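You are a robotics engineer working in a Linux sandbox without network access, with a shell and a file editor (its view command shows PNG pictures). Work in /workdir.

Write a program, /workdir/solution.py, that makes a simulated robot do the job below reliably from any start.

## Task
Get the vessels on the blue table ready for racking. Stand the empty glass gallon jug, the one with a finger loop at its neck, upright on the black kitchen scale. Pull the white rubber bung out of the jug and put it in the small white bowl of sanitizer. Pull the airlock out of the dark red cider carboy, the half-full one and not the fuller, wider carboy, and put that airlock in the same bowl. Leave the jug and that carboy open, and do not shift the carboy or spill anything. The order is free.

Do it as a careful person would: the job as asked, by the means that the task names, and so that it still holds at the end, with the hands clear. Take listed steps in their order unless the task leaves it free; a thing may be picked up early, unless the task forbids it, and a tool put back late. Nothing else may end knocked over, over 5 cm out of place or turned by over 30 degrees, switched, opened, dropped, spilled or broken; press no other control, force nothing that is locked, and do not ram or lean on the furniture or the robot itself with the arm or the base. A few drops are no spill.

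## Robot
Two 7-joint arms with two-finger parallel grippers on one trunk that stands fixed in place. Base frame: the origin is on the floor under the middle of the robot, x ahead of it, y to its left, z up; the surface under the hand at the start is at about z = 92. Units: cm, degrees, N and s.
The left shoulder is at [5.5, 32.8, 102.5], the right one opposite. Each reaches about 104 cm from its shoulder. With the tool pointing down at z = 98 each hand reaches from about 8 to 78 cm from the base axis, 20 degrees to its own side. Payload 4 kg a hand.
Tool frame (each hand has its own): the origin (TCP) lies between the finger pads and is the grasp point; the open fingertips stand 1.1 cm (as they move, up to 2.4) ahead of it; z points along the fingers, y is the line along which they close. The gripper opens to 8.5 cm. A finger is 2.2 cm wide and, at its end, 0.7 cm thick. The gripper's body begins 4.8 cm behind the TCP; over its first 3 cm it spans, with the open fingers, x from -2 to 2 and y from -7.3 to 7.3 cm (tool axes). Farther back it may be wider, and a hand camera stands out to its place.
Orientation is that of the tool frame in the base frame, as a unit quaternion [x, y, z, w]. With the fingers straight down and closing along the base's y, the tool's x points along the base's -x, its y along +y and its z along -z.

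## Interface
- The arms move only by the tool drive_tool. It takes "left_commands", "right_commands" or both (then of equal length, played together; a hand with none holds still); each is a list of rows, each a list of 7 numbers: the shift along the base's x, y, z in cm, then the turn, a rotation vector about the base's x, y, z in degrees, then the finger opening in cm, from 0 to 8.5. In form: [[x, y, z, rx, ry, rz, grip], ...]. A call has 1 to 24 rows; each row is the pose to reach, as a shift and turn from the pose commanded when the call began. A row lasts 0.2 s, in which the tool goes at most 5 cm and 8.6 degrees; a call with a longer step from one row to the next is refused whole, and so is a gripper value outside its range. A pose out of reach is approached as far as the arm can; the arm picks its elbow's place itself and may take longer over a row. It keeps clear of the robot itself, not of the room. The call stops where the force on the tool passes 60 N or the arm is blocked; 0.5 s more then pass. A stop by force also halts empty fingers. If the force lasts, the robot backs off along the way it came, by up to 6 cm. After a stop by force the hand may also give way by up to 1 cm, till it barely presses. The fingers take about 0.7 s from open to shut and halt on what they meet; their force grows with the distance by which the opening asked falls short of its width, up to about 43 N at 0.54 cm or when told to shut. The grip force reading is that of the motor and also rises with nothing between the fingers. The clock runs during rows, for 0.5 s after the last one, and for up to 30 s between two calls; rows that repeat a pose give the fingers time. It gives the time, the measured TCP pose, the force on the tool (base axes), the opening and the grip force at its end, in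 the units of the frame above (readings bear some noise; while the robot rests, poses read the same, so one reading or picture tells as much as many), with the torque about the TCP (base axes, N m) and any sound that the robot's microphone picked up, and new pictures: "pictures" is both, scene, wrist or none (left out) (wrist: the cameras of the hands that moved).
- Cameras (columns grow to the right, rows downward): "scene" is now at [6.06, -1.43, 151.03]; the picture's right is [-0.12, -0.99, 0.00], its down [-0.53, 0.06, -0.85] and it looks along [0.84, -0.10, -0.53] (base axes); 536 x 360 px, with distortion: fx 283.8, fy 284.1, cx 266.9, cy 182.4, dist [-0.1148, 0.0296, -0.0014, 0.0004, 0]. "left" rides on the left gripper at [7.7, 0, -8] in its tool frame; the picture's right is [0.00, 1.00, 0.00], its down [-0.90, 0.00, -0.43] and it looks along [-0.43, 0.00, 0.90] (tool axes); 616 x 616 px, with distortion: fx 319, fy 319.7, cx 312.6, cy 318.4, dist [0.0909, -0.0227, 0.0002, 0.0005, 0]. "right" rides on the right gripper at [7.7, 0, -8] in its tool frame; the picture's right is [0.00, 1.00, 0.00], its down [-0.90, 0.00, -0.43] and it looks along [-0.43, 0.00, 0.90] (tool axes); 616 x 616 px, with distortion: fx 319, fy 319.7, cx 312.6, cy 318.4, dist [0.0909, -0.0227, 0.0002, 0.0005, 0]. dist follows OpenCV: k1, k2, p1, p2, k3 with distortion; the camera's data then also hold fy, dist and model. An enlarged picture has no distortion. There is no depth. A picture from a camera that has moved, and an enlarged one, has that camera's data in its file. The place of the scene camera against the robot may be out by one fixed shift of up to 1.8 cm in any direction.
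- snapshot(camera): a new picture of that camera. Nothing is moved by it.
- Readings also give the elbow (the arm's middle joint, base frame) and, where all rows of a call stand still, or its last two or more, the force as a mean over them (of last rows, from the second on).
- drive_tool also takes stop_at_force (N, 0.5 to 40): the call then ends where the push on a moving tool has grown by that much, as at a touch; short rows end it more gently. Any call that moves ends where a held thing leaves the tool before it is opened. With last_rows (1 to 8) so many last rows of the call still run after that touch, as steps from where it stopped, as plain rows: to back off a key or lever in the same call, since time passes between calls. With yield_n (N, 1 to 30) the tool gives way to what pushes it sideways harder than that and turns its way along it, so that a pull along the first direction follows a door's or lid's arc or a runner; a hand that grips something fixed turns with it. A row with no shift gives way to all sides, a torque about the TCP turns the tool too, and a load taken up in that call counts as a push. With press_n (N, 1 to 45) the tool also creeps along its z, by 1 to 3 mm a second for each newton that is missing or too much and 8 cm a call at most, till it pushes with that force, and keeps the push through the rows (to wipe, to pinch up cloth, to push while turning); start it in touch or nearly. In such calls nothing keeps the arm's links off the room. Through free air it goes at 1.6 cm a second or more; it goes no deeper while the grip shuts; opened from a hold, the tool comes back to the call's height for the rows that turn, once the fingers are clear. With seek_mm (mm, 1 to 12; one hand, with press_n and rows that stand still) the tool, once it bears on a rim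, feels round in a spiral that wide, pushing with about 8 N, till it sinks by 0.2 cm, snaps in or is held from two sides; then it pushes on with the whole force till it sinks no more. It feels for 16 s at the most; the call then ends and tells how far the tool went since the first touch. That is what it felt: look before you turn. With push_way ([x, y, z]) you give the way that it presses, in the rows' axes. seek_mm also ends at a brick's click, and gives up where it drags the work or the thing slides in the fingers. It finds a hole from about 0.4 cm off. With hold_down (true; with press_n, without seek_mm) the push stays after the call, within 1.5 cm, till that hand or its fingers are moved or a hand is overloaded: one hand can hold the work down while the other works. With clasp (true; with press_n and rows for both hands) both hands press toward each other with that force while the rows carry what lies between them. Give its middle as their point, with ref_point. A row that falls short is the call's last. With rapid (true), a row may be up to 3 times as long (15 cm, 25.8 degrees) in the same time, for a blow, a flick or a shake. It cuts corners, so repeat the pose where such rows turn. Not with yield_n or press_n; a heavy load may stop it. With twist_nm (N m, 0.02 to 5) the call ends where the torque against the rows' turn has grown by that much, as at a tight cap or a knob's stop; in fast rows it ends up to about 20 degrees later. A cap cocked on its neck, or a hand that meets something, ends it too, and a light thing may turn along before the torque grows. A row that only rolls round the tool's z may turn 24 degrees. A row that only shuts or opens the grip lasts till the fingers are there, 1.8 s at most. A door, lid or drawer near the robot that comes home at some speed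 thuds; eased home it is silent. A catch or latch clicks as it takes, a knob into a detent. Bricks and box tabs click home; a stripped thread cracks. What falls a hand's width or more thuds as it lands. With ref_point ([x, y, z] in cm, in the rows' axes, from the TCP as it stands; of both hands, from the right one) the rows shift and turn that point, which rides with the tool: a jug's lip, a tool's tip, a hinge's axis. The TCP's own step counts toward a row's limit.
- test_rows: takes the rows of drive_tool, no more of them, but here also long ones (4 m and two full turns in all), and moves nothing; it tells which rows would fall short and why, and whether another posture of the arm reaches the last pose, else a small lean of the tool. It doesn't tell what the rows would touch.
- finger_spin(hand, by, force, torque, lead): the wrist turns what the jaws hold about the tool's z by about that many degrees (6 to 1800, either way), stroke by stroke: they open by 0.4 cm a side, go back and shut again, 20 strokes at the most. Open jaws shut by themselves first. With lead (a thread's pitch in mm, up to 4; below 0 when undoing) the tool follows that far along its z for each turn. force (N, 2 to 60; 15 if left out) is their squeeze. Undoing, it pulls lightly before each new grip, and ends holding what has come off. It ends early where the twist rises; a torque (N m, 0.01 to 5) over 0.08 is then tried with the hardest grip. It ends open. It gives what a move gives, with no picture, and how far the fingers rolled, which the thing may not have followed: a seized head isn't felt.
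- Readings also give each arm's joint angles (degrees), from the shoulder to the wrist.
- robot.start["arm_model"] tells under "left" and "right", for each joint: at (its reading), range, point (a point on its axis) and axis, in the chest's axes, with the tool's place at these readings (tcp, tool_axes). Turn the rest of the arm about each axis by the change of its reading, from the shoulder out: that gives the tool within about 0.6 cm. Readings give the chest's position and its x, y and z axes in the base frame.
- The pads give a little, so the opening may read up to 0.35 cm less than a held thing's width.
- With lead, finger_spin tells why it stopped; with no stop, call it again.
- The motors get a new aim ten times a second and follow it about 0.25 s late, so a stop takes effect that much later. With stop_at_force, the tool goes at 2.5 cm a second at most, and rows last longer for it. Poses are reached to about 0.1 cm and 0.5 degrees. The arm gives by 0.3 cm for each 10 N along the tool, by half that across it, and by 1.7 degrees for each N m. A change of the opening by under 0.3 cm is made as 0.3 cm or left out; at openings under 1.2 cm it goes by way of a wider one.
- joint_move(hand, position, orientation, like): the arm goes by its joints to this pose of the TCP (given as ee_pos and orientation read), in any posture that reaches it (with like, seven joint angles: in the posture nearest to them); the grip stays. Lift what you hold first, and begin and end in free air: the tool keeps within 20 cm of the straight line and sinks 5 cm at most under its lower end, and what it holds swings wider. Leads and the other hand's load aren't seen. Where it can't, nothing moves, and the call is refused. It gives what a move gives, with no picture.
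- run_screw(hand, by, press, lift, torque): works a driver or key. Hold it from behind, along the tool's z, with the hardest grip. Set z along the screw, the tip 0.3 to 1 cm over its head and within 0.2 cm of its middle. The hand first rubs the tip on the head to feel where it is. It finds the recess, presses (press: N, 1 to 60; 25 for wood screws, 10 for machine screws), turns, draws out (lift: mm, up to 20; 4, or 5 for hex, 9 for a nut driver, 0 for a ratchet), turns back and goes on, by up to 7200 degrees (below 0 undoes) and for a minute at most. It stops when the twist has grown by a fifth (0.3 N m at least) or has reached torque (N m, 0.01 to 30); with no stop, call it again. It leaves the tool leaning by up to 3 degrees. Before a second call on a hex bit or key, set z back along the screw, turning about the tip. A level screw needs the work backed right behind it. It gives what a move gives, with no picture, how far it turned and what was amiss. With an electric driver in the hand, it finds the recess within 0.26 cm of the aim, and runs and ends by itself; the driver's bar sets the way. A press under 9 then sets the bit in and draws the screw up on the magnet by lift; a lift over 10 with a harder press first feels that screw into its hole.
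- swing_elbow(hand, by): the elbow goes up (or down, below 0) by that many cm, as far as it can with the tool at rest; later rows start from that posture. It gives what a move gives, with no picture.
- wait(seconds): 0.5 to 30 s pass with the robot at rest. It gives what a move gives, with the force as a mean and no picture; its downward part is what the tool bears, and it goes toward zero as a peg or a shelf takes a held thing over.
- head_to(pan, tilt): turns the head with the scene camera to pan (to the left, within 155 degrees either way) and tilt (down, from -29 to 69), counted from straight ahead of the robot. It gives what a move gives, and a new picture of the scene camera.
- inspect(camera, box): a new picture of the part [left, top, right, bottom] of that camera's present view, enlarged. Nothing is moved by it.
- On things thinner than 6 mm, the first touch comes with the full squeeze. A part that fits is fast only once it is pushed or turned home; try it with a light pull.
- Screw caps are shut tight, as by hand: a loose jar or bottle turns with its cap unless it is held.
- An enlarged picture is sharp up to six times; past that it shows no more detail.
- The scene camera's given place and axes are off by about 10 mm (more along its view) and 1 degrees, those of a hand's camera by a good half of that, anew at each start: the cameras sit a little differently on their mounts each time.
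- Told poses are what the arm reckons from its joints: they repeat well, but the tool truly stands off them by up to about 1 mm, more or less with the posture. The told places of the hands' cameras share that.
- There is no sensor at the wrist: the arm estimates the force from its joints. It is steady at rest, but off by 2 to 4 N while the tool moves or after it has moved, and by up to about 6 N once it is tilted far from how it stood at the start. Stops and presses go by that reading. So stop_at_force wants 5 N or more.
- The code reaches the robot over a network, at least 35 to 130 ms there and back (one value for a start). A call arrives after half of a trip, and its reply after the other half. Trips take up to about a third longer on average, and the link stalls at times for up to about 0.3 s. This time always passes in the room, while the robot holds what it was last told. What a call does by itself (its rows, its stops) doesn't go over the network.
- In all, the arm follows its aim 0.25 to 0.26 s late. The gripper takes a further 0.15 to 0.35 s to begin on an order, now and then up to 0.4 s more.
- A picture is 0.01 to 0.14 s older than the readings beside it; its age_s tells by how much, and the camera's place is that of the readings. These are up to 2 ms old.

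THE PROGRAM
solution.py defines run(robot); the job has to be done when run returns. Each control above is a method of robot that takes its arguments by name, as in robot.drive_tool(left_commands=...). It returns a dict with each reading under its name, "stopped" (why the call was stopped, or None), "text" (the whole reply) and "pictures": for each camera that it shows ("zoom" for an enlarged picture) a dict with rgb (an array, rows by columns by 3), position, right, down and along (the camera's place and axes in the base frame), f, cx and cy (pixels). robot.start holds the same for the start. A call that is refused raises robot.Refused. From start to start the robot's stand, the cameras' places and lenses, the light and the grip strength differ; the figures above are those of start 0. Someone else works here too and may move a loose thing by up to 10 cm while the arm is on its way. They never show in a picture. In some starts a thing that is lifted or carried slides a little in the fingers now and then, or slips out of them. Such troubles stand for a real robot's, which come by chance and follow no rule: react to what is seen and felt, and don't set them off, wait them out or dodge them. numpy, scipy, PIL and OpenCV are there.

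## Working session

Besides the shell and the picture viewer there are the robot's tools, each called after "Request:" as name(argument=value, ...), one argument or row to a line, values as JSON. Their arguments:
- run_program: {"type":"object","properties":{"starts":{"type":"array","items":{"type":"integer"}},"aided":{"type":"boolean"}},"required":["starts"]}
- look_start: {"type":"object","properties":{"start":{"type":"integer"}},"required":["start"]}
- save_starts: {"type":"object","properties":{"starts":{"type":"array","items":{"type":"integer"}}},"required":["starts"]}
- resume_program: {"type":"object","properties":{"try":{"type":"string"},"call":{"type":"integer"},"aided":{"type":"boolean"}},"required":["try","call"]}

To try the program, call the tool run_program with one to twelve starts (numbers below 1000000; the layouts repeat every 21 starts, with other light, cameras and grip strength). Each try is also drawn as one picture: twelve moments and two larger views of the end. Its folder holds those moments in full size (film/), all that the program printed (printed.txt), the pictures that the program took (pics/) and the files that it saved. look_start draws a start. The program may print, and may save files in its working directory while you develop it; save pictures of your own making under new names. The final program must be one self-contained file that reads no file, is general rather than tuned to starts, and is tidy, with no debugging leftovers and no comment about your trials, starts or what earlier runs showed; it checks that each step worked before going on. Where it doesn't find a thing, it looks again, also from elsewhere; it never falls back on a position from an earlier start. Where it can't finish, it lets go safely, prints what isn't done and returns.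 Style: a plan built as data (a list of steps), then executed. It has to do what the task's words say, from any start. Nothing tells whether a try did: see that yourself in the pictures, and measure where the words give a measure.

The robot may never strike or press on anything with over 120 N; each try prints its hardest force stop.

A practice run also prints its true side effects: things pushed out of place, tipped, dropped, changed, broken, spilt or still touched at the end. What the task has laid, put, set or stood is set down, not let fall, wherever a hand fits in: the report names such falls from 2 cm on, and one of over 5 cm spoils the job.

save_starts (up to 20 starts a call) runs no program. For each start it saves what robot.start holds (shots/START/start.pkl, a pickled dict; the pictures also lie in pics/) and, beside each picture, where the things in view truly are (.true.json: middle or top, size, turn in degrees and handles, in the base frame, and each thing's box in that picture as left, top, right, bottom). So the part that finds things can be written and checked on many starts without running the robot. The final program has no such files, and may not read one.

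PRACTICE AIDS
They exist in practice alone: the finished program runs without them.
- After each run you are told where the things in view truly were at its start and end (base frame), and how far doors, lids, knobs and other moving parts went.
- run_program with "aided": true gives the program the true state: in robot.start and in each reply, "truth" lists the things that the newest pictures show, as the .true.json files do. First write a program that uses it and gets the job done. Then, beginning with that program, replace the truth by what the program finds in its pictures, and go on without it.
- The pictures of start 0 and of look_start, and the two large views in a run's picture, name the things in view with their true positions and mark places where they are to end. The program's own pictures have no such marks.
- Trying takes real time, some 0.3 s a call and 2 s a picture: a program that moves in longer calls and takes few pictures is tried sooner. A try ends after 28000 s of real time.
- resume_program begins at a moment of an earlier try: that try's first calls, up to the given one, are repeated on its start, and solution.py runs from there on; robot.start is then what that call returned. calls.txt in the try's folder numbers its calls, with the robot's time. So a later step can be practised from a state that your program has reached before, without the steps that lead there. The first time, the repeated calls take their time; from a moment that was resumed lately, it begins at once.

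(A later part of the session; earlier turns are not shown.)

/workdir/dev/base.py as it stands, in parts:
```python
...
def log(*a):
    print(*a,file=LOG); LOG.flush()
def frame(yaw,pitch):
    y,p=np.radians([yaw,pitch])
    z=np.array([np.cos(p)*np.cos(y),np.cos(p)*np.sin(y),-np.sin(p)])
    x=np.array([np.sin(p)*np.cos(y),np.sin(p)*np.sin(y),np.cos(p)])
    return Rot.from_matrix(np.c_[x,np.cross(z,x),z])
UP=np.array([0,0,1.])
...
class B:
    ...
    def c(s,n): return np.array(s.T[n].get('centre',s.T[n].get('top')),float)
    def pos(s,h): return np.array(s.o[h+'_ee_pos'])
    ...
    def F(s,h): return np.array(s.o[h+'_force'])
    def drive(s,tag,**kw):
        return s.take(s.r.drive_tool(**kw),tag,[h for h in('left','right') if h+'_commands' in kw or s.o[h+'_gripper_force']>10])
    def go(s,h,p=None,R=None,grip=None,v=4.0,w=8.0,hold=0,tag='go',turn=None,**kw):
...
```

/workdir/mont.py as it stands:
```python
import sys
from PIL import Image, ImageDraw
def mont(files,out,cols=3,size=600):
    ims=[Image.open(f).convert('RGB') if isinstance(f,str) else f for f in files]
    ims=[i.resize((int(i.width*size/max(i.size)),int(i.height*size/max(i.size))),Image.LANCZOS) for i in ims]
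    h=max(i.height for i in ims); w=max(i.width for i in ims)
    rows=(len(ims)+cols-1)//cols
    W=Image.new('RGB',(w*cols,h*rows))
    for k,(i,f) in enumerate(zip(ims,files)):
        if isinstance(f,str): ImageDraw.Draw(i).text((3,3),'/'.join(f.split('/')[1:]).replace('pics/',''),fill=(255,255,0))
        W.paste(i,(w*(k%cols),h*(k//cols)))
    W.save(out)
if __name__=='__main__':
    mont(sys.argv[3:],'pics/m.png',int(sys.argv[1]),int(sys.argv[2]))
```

View /workdir/pics/m1.png

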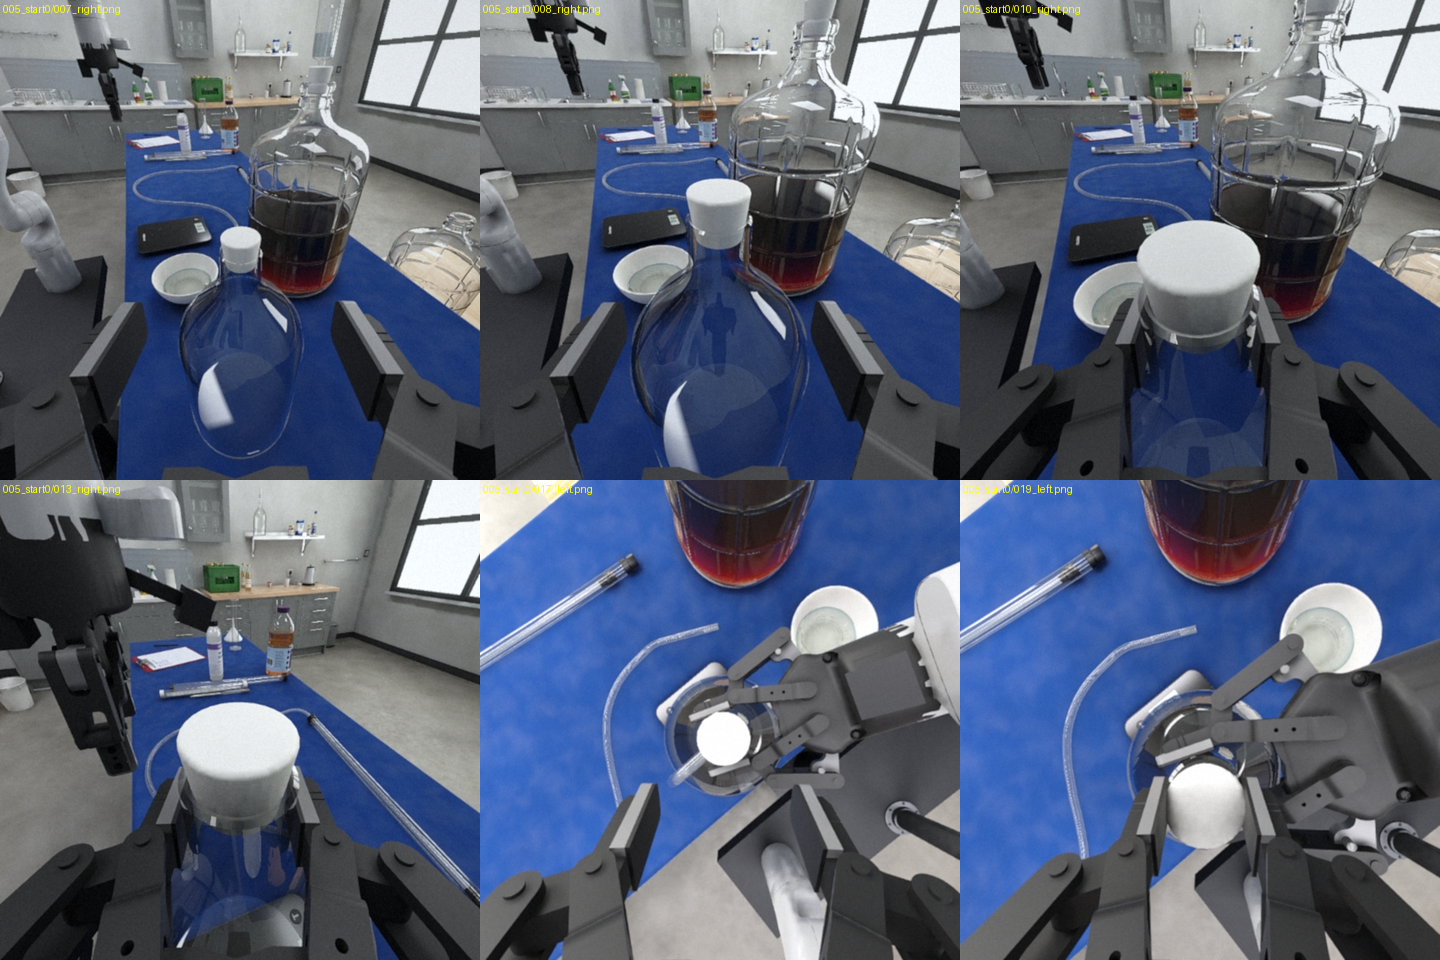

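View /workdir/pics/m.png

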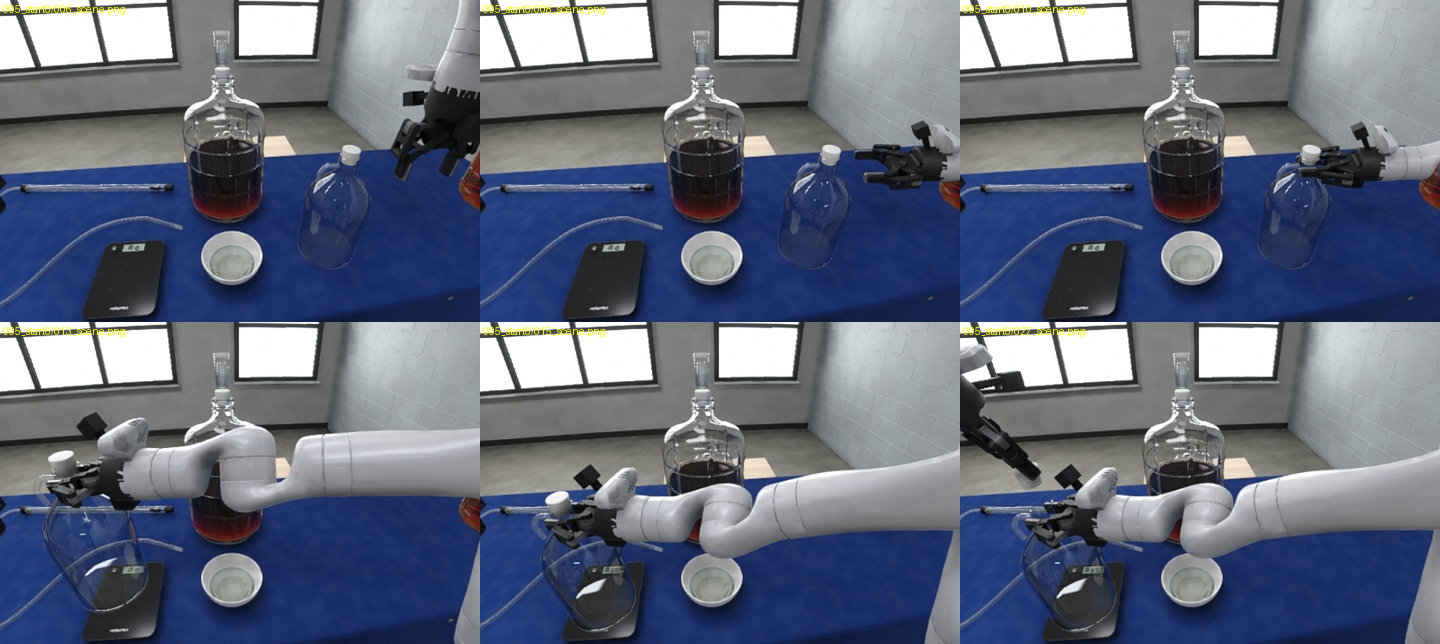

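```bash
cd /workdir; cat > dev/a2.py <<'E'
def run(robot):
    b=B(robot)
    S=dict(pictures='scene')
    b.go('right',b.pos('right')+[-4,0,3])
    b.go('right',[35,-44,120])
    b.go('right',turn=[0,0,180],w=20)
    b.go('left',[38,46,120])
    b.go('left',turn=[0,0,-180],w=20,**S)
    R=frame(70,10); z=R.apply([0,0,1])
    def neck(): return np.r_[b.c('jug')[:2],120.0]
    b.go('right',neck()-14*z+6*UP,R,pictures='both')
    for i in range(3):
        n=neck(); b.go('right',n-8*z,R,**S)
        if np.linalg.norm(n-neck())<.3: break
    b.go('right',n,R,v=2,**S)
    b.go('right',grip=0,hold=2,tag='grip')
    b.go('right',n+2*UP,v=1,hold=3)
    b.go('right',n+9*UP,v=2,hold=3,**S)
    p=b.c('pan'); p[2]=129
    b.go('right',p,R,v=3,**S)
    p=b.c('pan'); p[2]=123
    b.go('right',p,R,v=2,hold=2,**S)
    b.go('right',p-4*UP,v=0.3,stop_at_force=20,tag='down',**S)
    z0=b.pos('right')[2]
    L=frame(-40,65); lz=L.apply([0,0,1])
    top=b.c('bung'); top[2]=b.T['bung']['foot_top_z'][1]
    g=top-0.2*UP-0.9*lz
    b.go('left',[38,42,134],L,grip=6.5)
    b.go('left',g-7*lz,L,pictures='wrist')
    b.go('left',g,L,v=1.5)
    b.go('left',grip=0,hold=2,tag='grip')
    for i in range(10):
        dz=min(0,z0-b.pos('right')[2])*1.3
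        o=b.drive('pull',left_commands=[[0,0,.2,0,0,0,0],[0,0,.4,0,0,0,0]],right_commands=[[0,0,dz/2,0,0,0,0],[0,0,dz,0,0,0,0]])
        if 'pop' in o['text']: break
    b.go('left',b.pos('left')+6*UP,v=1,**S)
    b.go('right',b.pos('right')+0.06*(b.F('right')[2]+2)*UP,v=.4,hold=2)
    b.go('right',grip=8.5,hold=2,tag='open')
    b.go('right',b.pos('right')-12*z,v=2,**S)
    b.go('right',[50,-25,135],frame(35,10),**S)
    bowl=b.c('bowl')
    b.go('left',np.r_[bowl[:2],b.pos('left')[2]],**S)
    bowl=b.c('bowl')
    b.go('left',np.r_[bowl[:2],106],frame(-40,75),pictures='both')
    bowl=b.c('bowl'); A=frame(25,60); side=A.apply([0,1,0])
    off=b.pos('left')-b.c('bung')
    b.go('left',np.r_[bowl[:2],96.5]+off-2*side,v=2)
    b.go('left',b.pos('left')-3*UP,v=.3,stop_at_force=6,tag='down',pictures='both')
    b.go('left',grip=5,hold=2,tag='open')
    b.go('left',b.pos('left')+14*UP,v=2,pictures='both')
    b.go('left',np.r_[b.pos('left')[:2],135],L)
    b.go('left',[40,42,135],L,**S)
    R=frame(25,5); z=R.apply([0,0,1])
    def lock(): return np.r_[b.c('airlock')[:2],140.3]
    for i in range(3):
        n=lock(); b.go('right',n-9*z,R,pictures='both')
        if np.linalg.norm(n-lock())<.3: break
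    b.go('right',n,R,v=2,pictures='wrist')
    b.go('right',grip=0,hold=2,tag='grip')
    for i in range(10):
        o=b.go('right',b.pos('right')+.5*UP,v=.25,tag='pull')
        if 'pop' in o['text']: break
    b.go('right',n+6*UP,v=1,pictures='both')
    bowl=b.c('bowl')
    b.go('right',np.r_[bowl[:2],135],frame(25,30),**S)
    bowl=b.c('bowl')
    b.go('right',np.r_[bowl[:2],110],frame(25,65),pictures='both')
    bowl=b.c('bowl')
    off=b.pos('right')-b.c('airlock')
    b.go('right',np.r_[bowl[:2],101]+off+1.3*side+1.0*np.r_[z[:2],0],v=2,**S)
    b.go('right',b.pos('right')-5*UP,v=.3,stop_at_force=6,tag='down',pictures='both')
    b.go('right',grip=5,hold=2,tag='open',**S)
    b.go('right',b.pos('right')+14*UP,v=2,pictures='both')
    b.go('right',[40,-35,120],**S)
E
cat dev/base.py dev/a2.py > solution.py
```

```text
(no output)
```

Request:
run_program(
  starts=[1],
  aided=true,
)

```text
start 1: the program ran to its end; ended at 112 s after 53 calls; force stops 1, the hardest at 82 N; side effects: spilled 149 ml or g; something was spilt; picture: runs/006_start1/film.png
truly, at the start (base frame, cm): gallon jug with bung middle [53.0, -32.0, 107.2], turned 90.0 degrees; kitchen scale pan top [47.2, 22.0, 93.8], turned 90.0 degrees; red cider carboy middle [76.7, -5.9, 113.4], turned 94.0 degrees; airlock middle [76.7, -5.9, 139.6], turned 94.0 degrees; weighing bowl middle [49.0, -5.0, 95.4], turned 90.0 degrees; rubber bung middle [53.0, -32.0, 122.9], turned 90.0 degrees; kitchen scale middle [49.0, 22.0, 92.9], turned 90.0 degrees; kitchen scale tare button middle [57.6, 27.5, 93.9], slid to -0.0 (shut 0.0, open 0.2); clear hose middle [56.6, 59.1, 92.6]; hose end middle [66.7, 12.7, 92.6], turned 155.0 degrees
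truly, at the end (base frame, cm): gallon jug with bung middle [53.0, -32.0, 107.2], turned 90.0 degrees; kitchen scale pan top [47.3, 22.9, 93.8], turned 92.0 degrees; red cider carboy middle [76.7, -5.9, 113.4], turned 94.0 degrees; airlock middle [48.4, -4.0, 97.3], turned 78.0 degrees; weighing bowl middle [47.1, -4.4, 95.4], turned 87.0 degrees; rubber bung middle [53.0, -32.0, 122.9], turned 90.0 degrees
truly, parts that move: kitchen scale tare button slides from 0 (shut) to 2 (open) mm: -0 at the start, -0 to -0 on the way, -0 at the end
```

```bash
cd /workdir; d=$(ls -d runs/* | tail -1); ls $d/pics | grep png| tr '\n' ' '; sed -E 's/"(left|right) joints allow[^"]*"//g; s/ M \[[^]]*\]//; s/stopped=None//; s/; the commanded.*//' $d/log.txt | awk '/^#13/{p=1} p'
```

```text
000_left.png 000_right.png 000_scene.png 006_scene.png 007_right.png 007_scene.png 008_scene.png 009_scene.png 013_scene.png 014_scene.png 015_scene.png 016_scene.png 018_left.png 036_scene.png 039_scene.png 040_scene.png 041_scene.png 042_left.png 042_scene.png 044_left.png 044_scene.png 046_left.png 046_scene.png 048_scene.png 049_right.png 049_scene.png 050_right.png 053_right.png 053_scene.png 054_scene.png 055_right.png 055_scene.png 056_scene.png 057_right.png 057_scene.png 058_scene.png 059_right.png 059_scene.png 060_scene.png #13 t=29.1 go  []
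     r [47.15, 22.01, 123.04] F [-1.2, -1.4, -0.5] w 0.0 35.0 q [-96, -32, -109, 98, -119, 62, 104] el [7, -10, 138]
#14 t=32.4 down  []
     r [47.19, 22.02, 119.0] F [-2.3, -1.2, 1.6] w 0.0 35.7 q [-97, -35, -110, 102, -124, 66, 110] el [8, -8, 136]
#15 t=34.4 go  ['left hand out of reach, approached as far as the arm can: row 6 (row 6: joint 1, 6 at its end (1 is at the shoulder); short by 1.1 cm and 3.0 degrees)', ]
     l [37.94, 42.22, 132.99] F [0.4, 0.8, -1.8] w 6.53 0.0 q [-174, -4, -126, 55, -31, 118, 70] el [10, 31, 144]
     r [47.19, 22.03, 119.0] F [-1.8, -1.1, 0.5] w 0.0 35.3 q [-97, -35, -110, 102, -124, 66, 110] el [8, -8, 136]
#16 t=38.3 go  ['left hand out of reach, approached as far as the arm can: row 14 (row 14: joint 4, 6 at its end (1 is at the shoulder); short by 1.7 cm and 0.0 degrees)', ]
     l [46.91, -9.17, 131.76] F [1.4, 3.3, -1.1] w 6.53 0.0 q [-134, -37, -150, 3, -27, 116, -3] el [23, 13, 136]
     r [47.2, 22.03, 118.99] F [-1.6, -1.2, -0.7] w 0.0 35.8 q [-97, -36, -110, 102, -124, 66, 110] el [8, -8, 136]
#17 t=39.1 go  ['left hand out of reach, approached as far as the arm can: row 1 (row 1: joint 4, 6 at its end (1 is at the shoulder); short by 1.3 cm and 0.0 degrees)', ]
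     l [46.96, -9.34, 131.6] F [0.0, 2.8, 1.3] w 6.53 0.1 q [-134, -37, -150, 3, -26, 115, -3] el [23, 13, 136]
     r [47.19, 22.04, 118.98] F [-1.5, -1.2, -0.8] w 0.0 35.1 q [-97, -36, -110, 102, -124, 66, 110] el [8, -8, 136]
#18 t=41.3 grip  []
     l [46.93, -9.35, 131.64] F [-0.6, 2.5, 1.2] w 0.0 36.0 q [-134, -37, -150, 3, -26, 115, -3] el [22, 13, 136]
     r [47.19, 22.04, 118.99] F [-1.6, -1.2, -0.7] w 0.0 35.2 q [-97, -36, -110, 102, -124, 66, 110] el [8, -8, 136]
#19 t=44.8 pull  [, ]
     l [46.85, -9.28, 131.91] F [-0.1, -1.1, -0.4] w 0.0 35.6 q [-134, -38, -144, 1, -33, 116, -4] el [23, 13, 136]
     r [47.19, 22.04, 118.99] F [-1.5, -1.3, -0.9] w 0.0 35.7 q [-97, -36, -110, 102, -124, 66, 110] el [8, -8, 136]
#20 t=45.6 pull  ['left hand out of reach, approached as far as the arm can: row 1 (row 1: joint 4, 6 at its end (1 is at the shoulder); short by 0.4 cm and 0.0 degrees)', , ]
     l [46.82, -9.27, 131.94] F [0.6, 1.2, -1.5] w 0.0 35.3 q [-134, -37, -144, 3, -32, 116, -3] el [22, 13, 136]
     r [47.19, 22.04, 118.99] F [-1.6, -1.3, -0.7] w 0.0 35.5 q [-97, -36, -110, 102, -124, 66, 110] el [8, -8, 136]
#21 t=48.5 pull  [, ]
     l [46.78, -9.21, 132.09] F [1.8, 0.6, -1.1] w 0.0 35.3 q [-134, -37, -138, 2, -38, 116, -3] el [23, 13, 136]
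     r [47.19, 22.04, 118.99] F [-1.5, -1.3, -0.8] w 0.0 35.5 q [-97, -36, -110, 102, -124, 66, 110] el [8, -8, 136]
#22 t=49.3 pull  ['left hand out of reach, approached as far as the arm can: row 1 (row 1: joint 4, 6 at its end (1 is at the shoulder); short by 0.4 cm and 0.0 degrees)', , ]
     l [46.79, -9.18, 132.2] F [-0.5, 0.8, -0.8] w 0.0 35.3 q [-134, -37, -139, 2, -37, 116, -3] el [22, 13, 136]
     r [47.19, 22.04, 118.99] F [-1.6, -1.4, -0.7] w 0.0 34.6 q [-97, -36, -110, 102, -124, 66, 110] el [8, -8, 136]
#23 t=52.2 pull  [, ]
     l [46.69, -9.17, 132.36] F [0.0, 0.6, -0.9] w 0.0 35.9 q [-134, -37, -137, 1, -40, 117, -4] el [23, 13, 136]
     r [47.19, 22.04, 118.99] F [-1.5, -1.5, -0.8] w 0.0 35.8 q [-97, -36, -110, 102, -124, 66, 110] el [8, -8, 136]
#24 t=53.2 pull  ['left hand out of reach, approached as far as the arm can: row 2 (row 2: joint 4, 6 at its end (1 is at the shoulder); short by 0.5 cm and 0.0 degrees)', , ]
     l [46.69, -9.17, 132.35] F [0.0, 0.5, -0.8] w 0.0 35.1 q [-134, -37, -137, 1, -40, 117, -4] el [23, 13, 136]
     r [47.19, 22.04, 118.99] F [-1.5, -1.4, -0.7] w 0.0 35.5 q [-97, -36, -110, 102, -124, 66, 110] el [8, -8, 136]
#25 t=57.7 pull  [, ]
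     l [46.59, -9.01, 132.56] F [0.1, 0.3, -2.7] w 0.0 35.4 q [-134, -37, -133, 2, -42, 117, -4] el [22, 13, 136]
     r [47.19, 22.04, 118.99] F [-1.6, -1.4, -0.7] w 0.0 35.4 q [-97, -36, -110, 102, -124, 66, 110] el [8, -8, 136]
#26 t=58.7 pull  ['left hand out of reach, approached as far as the arm can: row 2 (row 2: joint 4, 6 at its end (1 is at the shoulder); short by 0.6 cm and 0.0 degrees)', , ]
     l [46.61, -9.0, 132.55] F [0.2, 1.1, -1.6] w 0.0 35.3 q [-134, -37, -134, 1, -43, 117, -4] el [23, 13, 136]
     r [47.19, 22.04, 118.99] F [-1.5, -1.4, -0.7] w 0.0 35.5 q [-97, -36, -110, 102, -124, 66, 110] el [8, -8, 136]
#27 t=63.2 pull  [, ]
     l [46.53, -9.0, 132.82] F [0.2, -0.2, -2.1] w 0.0 35.2 q [-133, -36, -128, 2, -47, 116, -3] el [22, 13, 136]
     r [47.19, 22.04, 118.99] F [-1.5, -1.5, -0.7] w 0.0 35.9 q [-97, -36, -110, 102, -124, 66, 110] el [8, -8, 136]
#28 t=64.0 pull  ['left hand out of reach, approached as far as the arm can: row 1 (row 1: joint 4, 6 at its end (1 is at the shoulder); short by 0.4 cm and 0.0 degrees)', , ]
     l [46.54, -9.01, 132.81] F [0.1, -0.2, -2.1] w 0.0 35.8 q [-133, -36, -128, 2, -47, 116, -3] el [22, 13, 136]
     r [47.19, 22.04, 118.99] F [-1.4, -1.5, -0.7] w 0.0 35.9 q [-97, -36, -110, 102, -124, 66, 110] el [8, -8, 136]
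#29 t=64.8 go  ['left hand out of reach, approached as far as the arm can: row 1 (row 1: joint 4, 6 at its end (1 is at the shoulder); short by 1.0 cm and 0.0 degrees)', ]
     l [46.54, -9.0, 132.82] F [0.1, -0.1, -2.2] w 0.0 34.9 q [-133, -36, -128, 2, -47, 116, -3] el [22, 13, 136]
     r [47.19, 22.04, 118.99] F [-1.4, -1.4, -0.7] w 0.0 35.2 q [-97, -36, -110, 102, -124, 66, 110] el [8, -8, 136]
#30 t=66.0 go  []
     l [46.54, -8.98, 132.84] F [0.1, -0.1, -2.2] w 0.0 35.2 q [-133, -36, -128, 2, -47, 116, -3] el [22, 14, 136]
     r [47.2, 22.03, 119.12] F [-0.9, -1.3, -1.0] w 0.0 35.5 q [-97, -35, -110, 102, -124, 66, 109] el [8, -8, 136]
#31 t=68.1 open  []
     l [46.54, -8.99, 132.83] F [0.2, -0.2, -2.2] w 0.0 35.3 q [-133, -36, -128, 2, -47, 116, -3] el [22, 14, 136]
     r [47.19, 22.02, 119.06] F [-1.7, -1.1, -0.4] w 8.52 0.0 q [-97, -36, -110, 102, -124, 66, 110] el [8, -8, 136]
#32 t=70.1 go  []
     l [46.54, -8.99, 132.84] F [0.3, -0.4, -1.4] w 0.0 36.2 q [-133, -36, -128, 2, -47, 116, -3] el [22, 13, 136]
     r [43.14, 10.93, 121.1] F [-1.7, 0.3, -0.6] w 8.52 0.1 q [-92, -21, -101, 116, -113, 70, 117] el [5, -17, 142]
#33 t=72.3 go stopped=stopped in row 8 (right hand): the arm was blocked (hand on the other arm)
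     l [45.38, -10.54, 131.69] F [-1.3, -0.9, 0.7] w 0.0 36.0 q [-131, -38, -128, 1, -46, 117, -7] el [22, 12, 135]
     r [44.36, -8.12, 123.21] F [-3.9, -0.2, -0.3] w 8.52 0.1 q [-62, -25, -44, 117, -85, 70, 101] el [-3, -17, 140]
#34 t=73.4 go  [, 'stops so far: 1']
     l [49.44, -4.83, 131.5] F [0.6, 0.9, -0.5] w 0.0 35.7 q [-130, -33, -123, 18, -44, 111, 6] el [20, 14, 138]
#35 t=75.5 go  [, 'stops so far: 1']
     l [48.95, -5.04, 105.67] F [-0.7, 1.2, -2.2] w 0.0 35.3 q [-109, -35, -121, 72, -36, 75, 26] el [13, 9, 137]
#36 t=78.7 go stopped=stopped in row 13 (left hand): the force on the tool passed its limit at 82 N (the readings are from after the stop)
     l [47.89, 11.38, 94.62] F [-0.9, 1.6, 3.9] w 0.0 35.7 q [-119, -24, -123, 111, -48, 45, 61] el [13, 17, 141]
      T bowl [47.9, -0.5, 96.3] 84.0 19 [90.4, 102.3]
#37 t=79.7 down stopped=stopped in row 2 (left hand): the force on the tool changed by as much as was asked
     l [47.88, 11.38, 94.62] F [1.3, 0.5, -0.1] w 0.0 35.0 q [-118, -25, -122, 111, -47, 46, 60] el [13, 16, 140]
      T bowl [47.2, -4.3, 95.4] 87.0 0 [92.0, 98.8]
#38 t=81.5 open  [, 'stops so far: 2, the hardest at 82 N']
     l [47.95, 11.25, 94.62] F [0.4, -0.8, -0.1] w 5.04 0.1 q [-118, -25, -122, 111, -47, 46, 60] el [13, 16, 140]
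      T pan [47.3, 22.9, 93.8] 92.0 None None
      T scale [49.1, 22.9, 92.9] 92.0 0 [92.0, 93.8]
#39 t=83.5 go  [, 'stops so far: 2, the hardest at 82 N']
     l [47.86, 11.32, 108.63] F [0.8, -0.4, -0.5] w 5.04 0.0 q [-108, -17, -111, 93, -30, 65, 42] el [9, 20, 143]
      T scale [49.1, 23.0, 92.9] 92.0 0 [92.0, 93.8]
#40 t=85.5 go  [, 'stops so far: 2, the hardest at 82 N']
     l [47.88, 11.35, 134.93] F [0.9, 1.2, -1.4] w 5.04 0.0 q [-131, -20, -114, 36, -42, 112, 29] el [15, 21, 142]
#41 t=88.0 go  ['left hand out of reach, approached as far as the arm can: row 8 (row 8: joint 1, 6 at its end (1 is at the shoulder); short by 4.0 cm and 0.0 degrees)', , 'stops so far: 2, the hardest at 82 N']
     l [40.99, 38.0, 134.79] F [0.1, -0.9, -0.4] w 5.04 0.0 q [-176, -6, -134, 50, -34, 118, 64] el [11, 31, 144]
#42 t=90.2 go  [, 'stops so far: 2, the hardest at 82 N']
     r [68.62, -9.75, 141.1] F [-2.1, -3.0, -1.1] w 8.52 0.1 q [-108, -24, -91, 83, -98, 40, 74] el [10, -16, 141]
#43 t=91.8 go  [, 'stops so far: 2, the hardest at 82 N']
     r [76.68, -5.85, 140.24] F [-2.9, -2.7, -0.2] w 8.52 0.0 q [-124, -35, -100, 68, -103, 42, 65] el [19, -12, 137]
#44 t=93.8 grip  [, 'stops so far: 2, the hardest at 82 N']
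     r [76.66, -5.87, 140.28] F [-2.2, -2.1, 0.6] w 3.52 43.4 q [-124, -35, -100, 69, -104, 42, 66] el [19, -12, 137]
#45 t=94.8 pull  [, 'heard: pop', 'stops so far: 2, the hardest at 82 N']
     r [76.7, -5.81, 140.69] F [-1.2, -1.0, -1.6] w 3.52 44.1 q [-124, -35, -99, 68, -103, 43, 65] el [19, -12, 137]
      T airlock [76.7, -5.8, 140.0] 94.0 0 [133.9, 146.1]
#46 t=96.5 go  [, 'stops so far: 2, the hardest at 82 N']
     r [76.68, -5.96, 146.41] F [-1.5, -1.7, -3.4] w 3.52 43.5 q [-129, -35, -97, 56, -95, 47, 50] el [20, -13, 137]
      T airlock [76.7, -6.0, 145.7] 94.0 0 [139.6, 151.8]
#47 t=98.9 go  [, 'stops so far: 2, the hardest at 82 N']
     r [47.17, -4.25, 134.97] F [-0.6, -0.1, -1.7] w 3.52 43.6 q [-64, -34, -47, 86, -60, 65, 34] el [-5, -12, 137]
      T airlock [46.9, -4.4, 134.4] 96.0 25 [127.8, 140.9]
#48 t=100.8 go  [, 'stops so far: 2, the hardest at 82 N']
     r [47.19, -4.37, 110.01] F [-0.1, -1.1, 0.3] w 3.52 43.9 q [-88, -39, -78, 91, -52, 76, 34] el [4, -6, 135]
      T airlock [46.7, -4.6, 109.7] 104.0 60 [104.5, 114.9]
#49 t=102.6 go  [, 'stops so far: 2, the hardest at 82 N']
     r [49.14, -4.79, 101.29] F [-0.8, -0.2, 0.2] w 3.52 44.1 q [-93, -44, -86, 100, -60, 65, 42] el [7, -4, 132]
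      T airlock [48.6, -5.0, 101.0] 104.0 60 [95.7, 106.2]
#50 t=105.9 down stopped=stopped in row 14 (right hand): the force on the tool changed by as much as was asked
     r [49.11, -4.75, 98.1] F [-1.2, -0.7, -0.7] w 3.52 43.4 q [-94, -45, -90, 104, -63, 62, 46] el [7, -3, 132]
      T airlock [48.6, -5.0, 97.8] 104.0 61 [92.6, 103.0]
      T bowl [47.1, -4.4, 95.4] 87.0 0 [92.0, 98.8]
#51 t=107.5 open  [, 'stops so far: 2, the hardest at 82 N']
     r [49.11, -4.75, 98.1] F [-1.4, -0.8, -0.2] w 5.04 0.1 q [-94, -45, -90, 104, -63, 62, 46] el [7, -3, 132]
      T airlock [48.5, -4.2, 97.4] 86.0 58 [91.8, 103.0]
#52 t=109.5 go  [, 'stops so far: 2, the hardest at 82 N']
     r [49.19, -4.81, 112.17] F [-0.6, -0.4, -1.2] w 5.04 0.0 q [-93, -38, -81, 85, -50, 78, 32] el [6, -7, 136]
      T airlock [48.4, -4.0, 97.3] 78.0 58 [91.8, 102.9]
#53 t=111.8 go  [, 'stops so far: 2, the hardest at 82 N']
     r [39.97, -35.04, 119.92] F [-1.2, 0.0, 0.8] w 5.04 0.0 q [-81, -16, -42, 92, -33, 88, 63] el [4, -21, 143]
```

```bash
cd /workdir; cat > sl <<'E'
#!/bin/bash
sed -E 's/"(left|right) joints allow[^"]*"(, )?//g; s/ M \[[^]]*\]//; s/stopped=None//; s/; the commanded.*//; s/out of reach, approached as far as the arm can/OOR/; s/ \(1 is at the shoulder\)//; s/, /,/g' $1/log.txt
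E
chmod +x sl; ./sl runs/006_start1 | awk '/^#1 /{p=1} /^#13/{p=0} p'; d=runs/006_start1/pics; python3 mont.py 3 480 $d/00[789]_scene.png $d/049_right.png $d/057_right.png $d/059_right.png
```

```text
#1 t=1.0 go  []
     r [33.36,-33.45,115.92] F [-0.1,0.0,-0.1] w 8.52 0.2 q [-97,-22,-62,90,-20,100,-146] el [7,-17,141]
#2 t=2.3 go  []
     r [35.0,-44.09,120.0] F [-0.7,1.3,-1.5] w 8.52 0.0 q [-130,-11,-89,76,-11,104,-142] el [11,-26,144]
#3 t=6.0 go  []
     r [35.01,-44.06,120.04] F [-0.5,-0.4,-0.7] w 8.52 0.0 q [-144,-4,-115,76,-3,102,28] el [8,-30,144]
#4 t=7.4 go  []
     l [38.06,46.09,120.05] F [0.2,0.0,-0.2] w 8.52 0.0 q [-149,-16,-99,71,-17,106,-136] el [16,25,143]
#5 t=11.0 go  []
     l [38.02,46.03,119.97] F [1.4,-0.5,-0.4] w 8.52 0.1 q [-167,-8,-133,72,-6,103,33] el [12,30,144]
#6 t=13.0 go  ['right hand OOR: row 7 (row 7: joint 1,6 at its end; short by 0.7 cm and 4.0 degrees)',]
     r [41.67,-44.4,124.2] F [-1.5,-2.0,-0.9] w 8.52 0.0 q [-175,-16,-100,78,-56,117,90] el [18,-31,143]
#7 t=13.8 go  ['right hand OOR: row 1 (row 1: joint 1,6 at its end; short by 1.2 cm and 6.0 degrees)',]
     r [41.8,-44.11,124.05] F [-1.7,-2.3,-0.7] w 8.52 0.1 q [-175,-16,-100,79,-56,117,90] el [18,-31,143]
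#8 t=14.8 go  ['right hand OOR: row 2 (row 2: joint 1,6 at its end; short by 1.8 cm and 6.0 degrees)',]
     r [43.04,-42.64,123.51] F [-0.9,-1.3,-0.4] w 8.52 0.0 q [-175,-17,-101,82,-60,117,95] el [19,-31,142]
#9 t=17.0 grip  []
     r [43.03,-42.65,123.52] F [-0.8,-1.3,-0.4] w 0.0 35.1 q [-175,-17,-101,82,-60,117,95] el [19,-31,142]
#10 t=21.1 go  []
     r [52.93,-32.08,122.05] F [-4.5,-4.0,2.0] w 0.0 35.4 q [-154,-21,-99,83,-67,103,81] el [20,-25,142]
      T jug [54.4,-29.9,108.2] 90.0 9 [91.3,125.0]
      T bung [55.8,-27.9,123.6] 90.0 9 [121.5,125.7]
#11 t=23.1 go  []
     r [53.06,-31.88,128.98] F [-1.9,-0.3,-0.3] w 0.0 35.6 q [-158,-20,-100,70,-70,110,70] el [20,-26,142]
      T jug [53.0,-32.0,107.2] 90.0 0 [92.0,122.5]
      T bung [53.0,-32.0,122.9] 90.0 0 [121.2,124.5]
#12 t=27.5 go  []
     r [47.28,21.89,128.99] F [-2.4,-1.8,-1.5] w 0.0 35.3 q [-95,-28,-107,91,-110,59,94] el [6,-13,139]
```

View /workdir/pics/m.png

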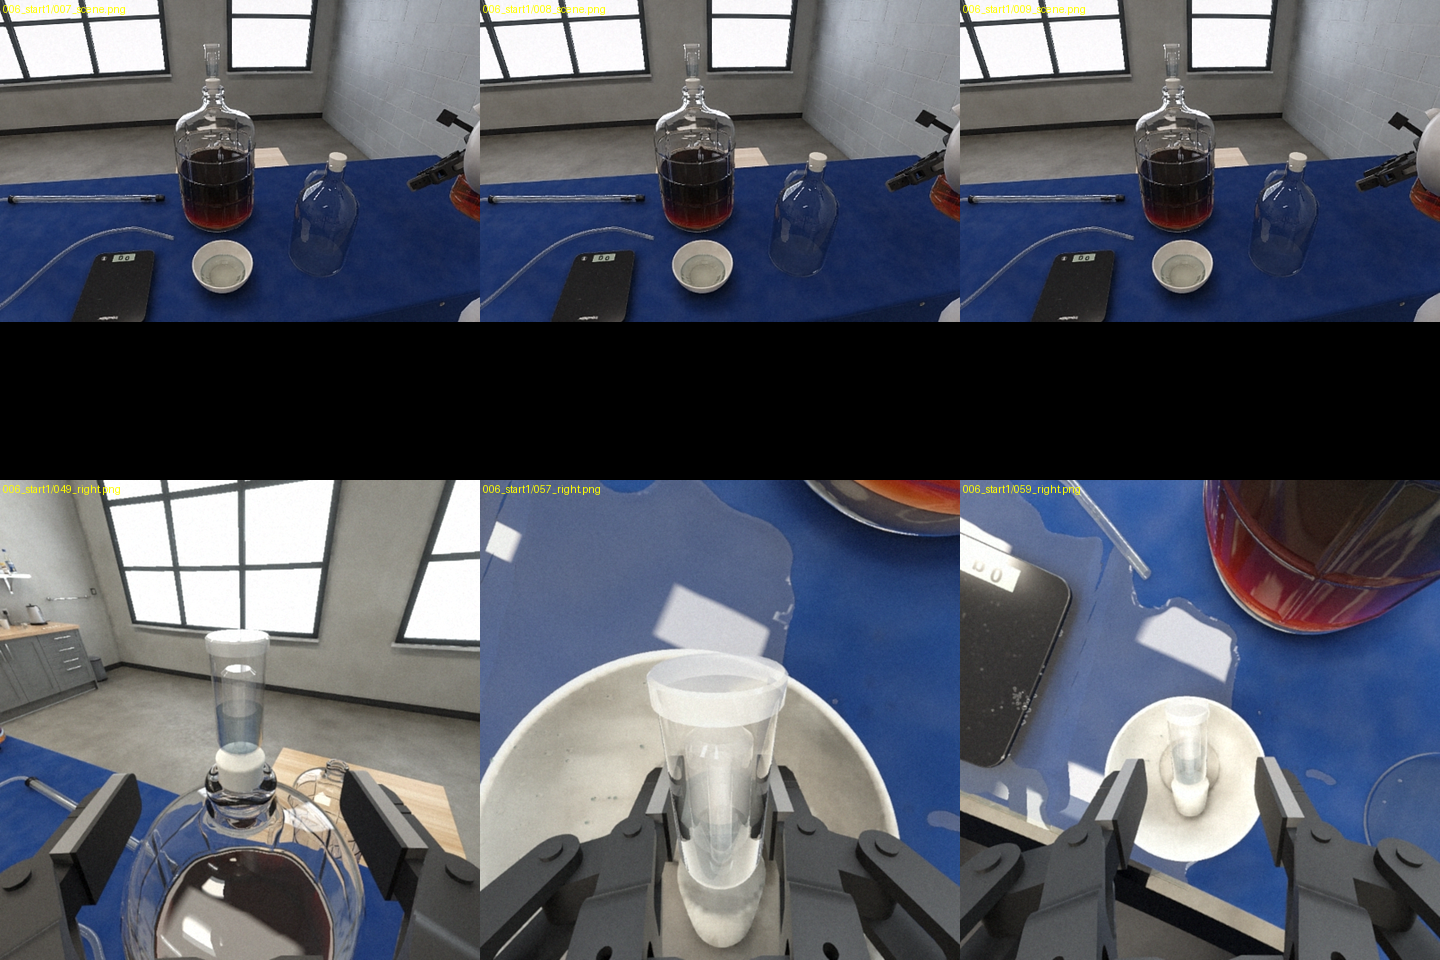

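```bash
cd /workdir; cat > dev/kin.py <<'E'
import numpy as np, pickle
from scipy.spatial.transform import Rotation as Rot
M=pickle.load(open('/workdir/shots/0/start.pkl','rb'))['arm_model']
UP=np.array([0,0,1.])
def frame(yaw,pitch):
    y,p=np.radians([yaw,pitch])
    z=np.array([np.cos(p)*np.cos(y),np.cos(p)*np.sin(y),-np.sin(p)])
    x=np.array([np.sin(p)*np.cos(y),np.sin(p)*np.sin(y),np.cos(p)])
    return Rot.from_matrix(np.c_[x,np.cross(z,x),z])
def fk(h,q):
    m=M[h]; R=np.eye(3); t=np.array([0,0,102.5]); P=[];A=[]
    Rs=Rot.from_rotvec(np.array(m['axis'])*np.radians(np.array(q)-m['at'])[:,None]).as_matrix()
    for p,a,r in zip(np.array(m['point']),np.array(m['axis']),Rs):
        P.append(R@p+t);A.append(R@a); t=t+R@(p-r@p); R=R@r
    return R@m['tcp']+t,Rot.from_matrix(R@np.array(m['tool_axes']).T),np.array(P),np.array(A)
def ik(h,q,p,R,n=8,like=None):
    q=np.array(q,float)
    for i in range(n):
        t,r,P,A=fk(h,q)
        e=np.r_[(p-t)/30,(R*r.inv()).as_rotvec()]
        J=np.r_[np.cross(A,t-P).T/30,A.T]
        Ji=J.T@np.linalg.inv(J@J.T+1e-3*np.eye(6))
        d=np.degrees(Ji@e)
        if like is not None and i<n-5: d+=(np.eye(7)-Ji@J)@(np.array(like)-q)*.3
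        q+=d*min(1,15/np.abs(d).max())
    return q,np.linalg.norm(e)*30
LO,HI=np.array(M['left']['range']).T
def line(h,q,p,R):
    p=np.array(p,float)
    t,r,_,_=fk(h,q); rv=(R*r.inv()).as_rotvec(); n=int(max(2,np.linalg.norm(p-t)/2,np.linalg.norm(rv)/.07)); mg=99;em=0;sp=0
    for a in np.arange(1,n+1)/n:
        q0=q; q,e=ik(h,q,t+a*(p-t),Rot.from_rotvec(a*rv)*r,4); mg=min(mg,(q-LO).min(),(HI-q).min()); em=max(em,e); sp=max(sp,np.abs(q-q0).max())
    return q,mg,em,sp
def show(h,q,*a):
    t,r,P,A=fk(h,q); print(h[0],np.round(t).astype(int),'q',np.round(q).astype(int),'el',np.round(P[3]).astype(int),'wr',np.round(P[5]).astype(int),np.round(a,1))
if __name__=='__main__':
    q=[-87,39,-85,86,-41,74,88]
    show('right',*line('right',q,[42.16,22.03,129.93],frame(70,10))); print('real [-3, 19, -65, 95, -100, 6, 119]')
    show('right',*line('right',[-129, -35, -97, 56, -95, 47, 50],[47.17, -4.25, 134.97],frame(25,30))); print('real [-64, -34, -47, 86, -60, 65, 34]')
    show('right',*line('right',[-158,-20,-100,70,-70,110,70],[47.28,21.89,128.99],frame(70,10))); print('real [-95,-28,-107,91,-110,59,94]')
    for h,s in (('right',-1),('left',1)):
      for yaw,pitch,p in [(30,45,[38,46*s,132]),(40,45,[36,44*s,135])]:
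        q0,_,_,_=line(h,M[h]['at'],[31,40*s,120],frame(180,90))
        like=[-60,25,-40,70,-30,90,50]
        q1,e=ik(h,like,np.array(p),frame(-s*yaw,pitch),40,like)
        print(e)
        for a in np.linspace(0,1,5): show(h,q0+a*(q1-q0))
E
python3 dev/kin.py
```

```text
r [ 42  22 130] q [  -3   19  -65   96 -106    6  125] el [ 19 -35 142] wr [ 32  -7 135] [37.6  0.   8.1]
real [-3, 19, -65, 95, -100, 6, 119]
r [ 47  -4 135] q [-65 -35 -47  86 -61  66  35] el [ -5 -11 137] wr [ 23 -16 150] [50.4  0.   5.2]
real [-64, -34, -47, 86, -60, 65, 34]
r [ 47  22 129] q [ -93  -31 -102   91 -112   62   93] el [  6 -11 138] wr [ 37  -7 134] [9.7 0.  6.2]
real [-95,-28,-107,91,-110,59,94]
2.6719543076996366e-11
r [ 31 -40 120] q [-100  -16  -57   83  -14  105 -140] el [  7 -21 143] wr [ 31 -40 151] []
r [ 33 -40 122] q [-95 -13 -47  81 -22 105 -85] el [  6 -23 143] wr [ 28 -44 153] []
r [ 35 -42 125] q [-89 -10 -36  79 -31 105 -30] el [  5 -26 144] wr [ 24 -49 154] []
r [ 37 -43 129] q [-84  -7 -26  78 -39 105  25] el [  5 -28 144] wr [ 22 -53 154] []
r [ 38 -46 132] q [-79  -3 -15  76 -48 104  80] el [  5 -30 144] wr [ 19 -57 154] []
4.355876774073024e-11
r [ 31 -40 120] q [-100  -16  -57   83  -14  105 -140] el [  7 -21 143] wr [ 31 -40 151] []
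r [ 33 -40 123] q [-95 -12 -48  79 -23 108 -85] el [  6 -24 144] wr [ 28 -44 154] []
r [ 34 -41 127] q [-91  -8 -38  75 -32 110 -29] el [  5 -27 144] wr [ 24 -49 155] []
r [ 35 -42 131] q [-86  -4 -28  71 -41 112  26] el [  5 -30 144] wr [ 22 -54 156] []
r [ 36 -44 135] q [-81   0 -19  67 -50 115  82] el [  5 -33 145] wr [ 19 -58 157] []
2.6763272000465724e-11
l [ 31  40 120] q [ -91  -12  -55   83  -10  104 -146] el [  5  24 143] wr [ 31  40 151] []
l [ 33  40 122] q [-88 -10 -45  81 -20 104 -90] el [  5  25 144] wr [ 28  45 152] []
l [ 35  41 125] q [-85  -8 -35  79 -29 104 -33] el [  5  27 144] wr [ 25  49 153] []
l [ 37  43 128] q [-82  -6 -25  78 -38 104  23] el [  5  29 144] wr [ 22  53 154] []
l [ 38  46 132] q [-79  -3 -15  76 -48 104  80] el [  5  30 144] wr [ 19  57 154] []
4.369414649533432e-11
l [ 31  40 120] q [ -91  -12  -55   83  -10  104 -146] el [  5  24 143] wr [ 31  40 151] []
l [ 33  40 123] q [-88  -9 -46  79 -20 107 -89] el [  5  26 144] wr [ 28  45 153] []
l [ 34  41 127] q [-86  -6 -37  75 -30 109 -32] el [  5  28 144] wr [ 25  50 155] []
l [ 35  42 131] q [-84  -3 -28  71 -40 112  25] el [  5  30 144] wr [ 22  54 156] []
l [ 36  44 135] q [-81   0 -19  67 -50 115  82] el [  5  33 145] wr [ 19  58 157] []
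```

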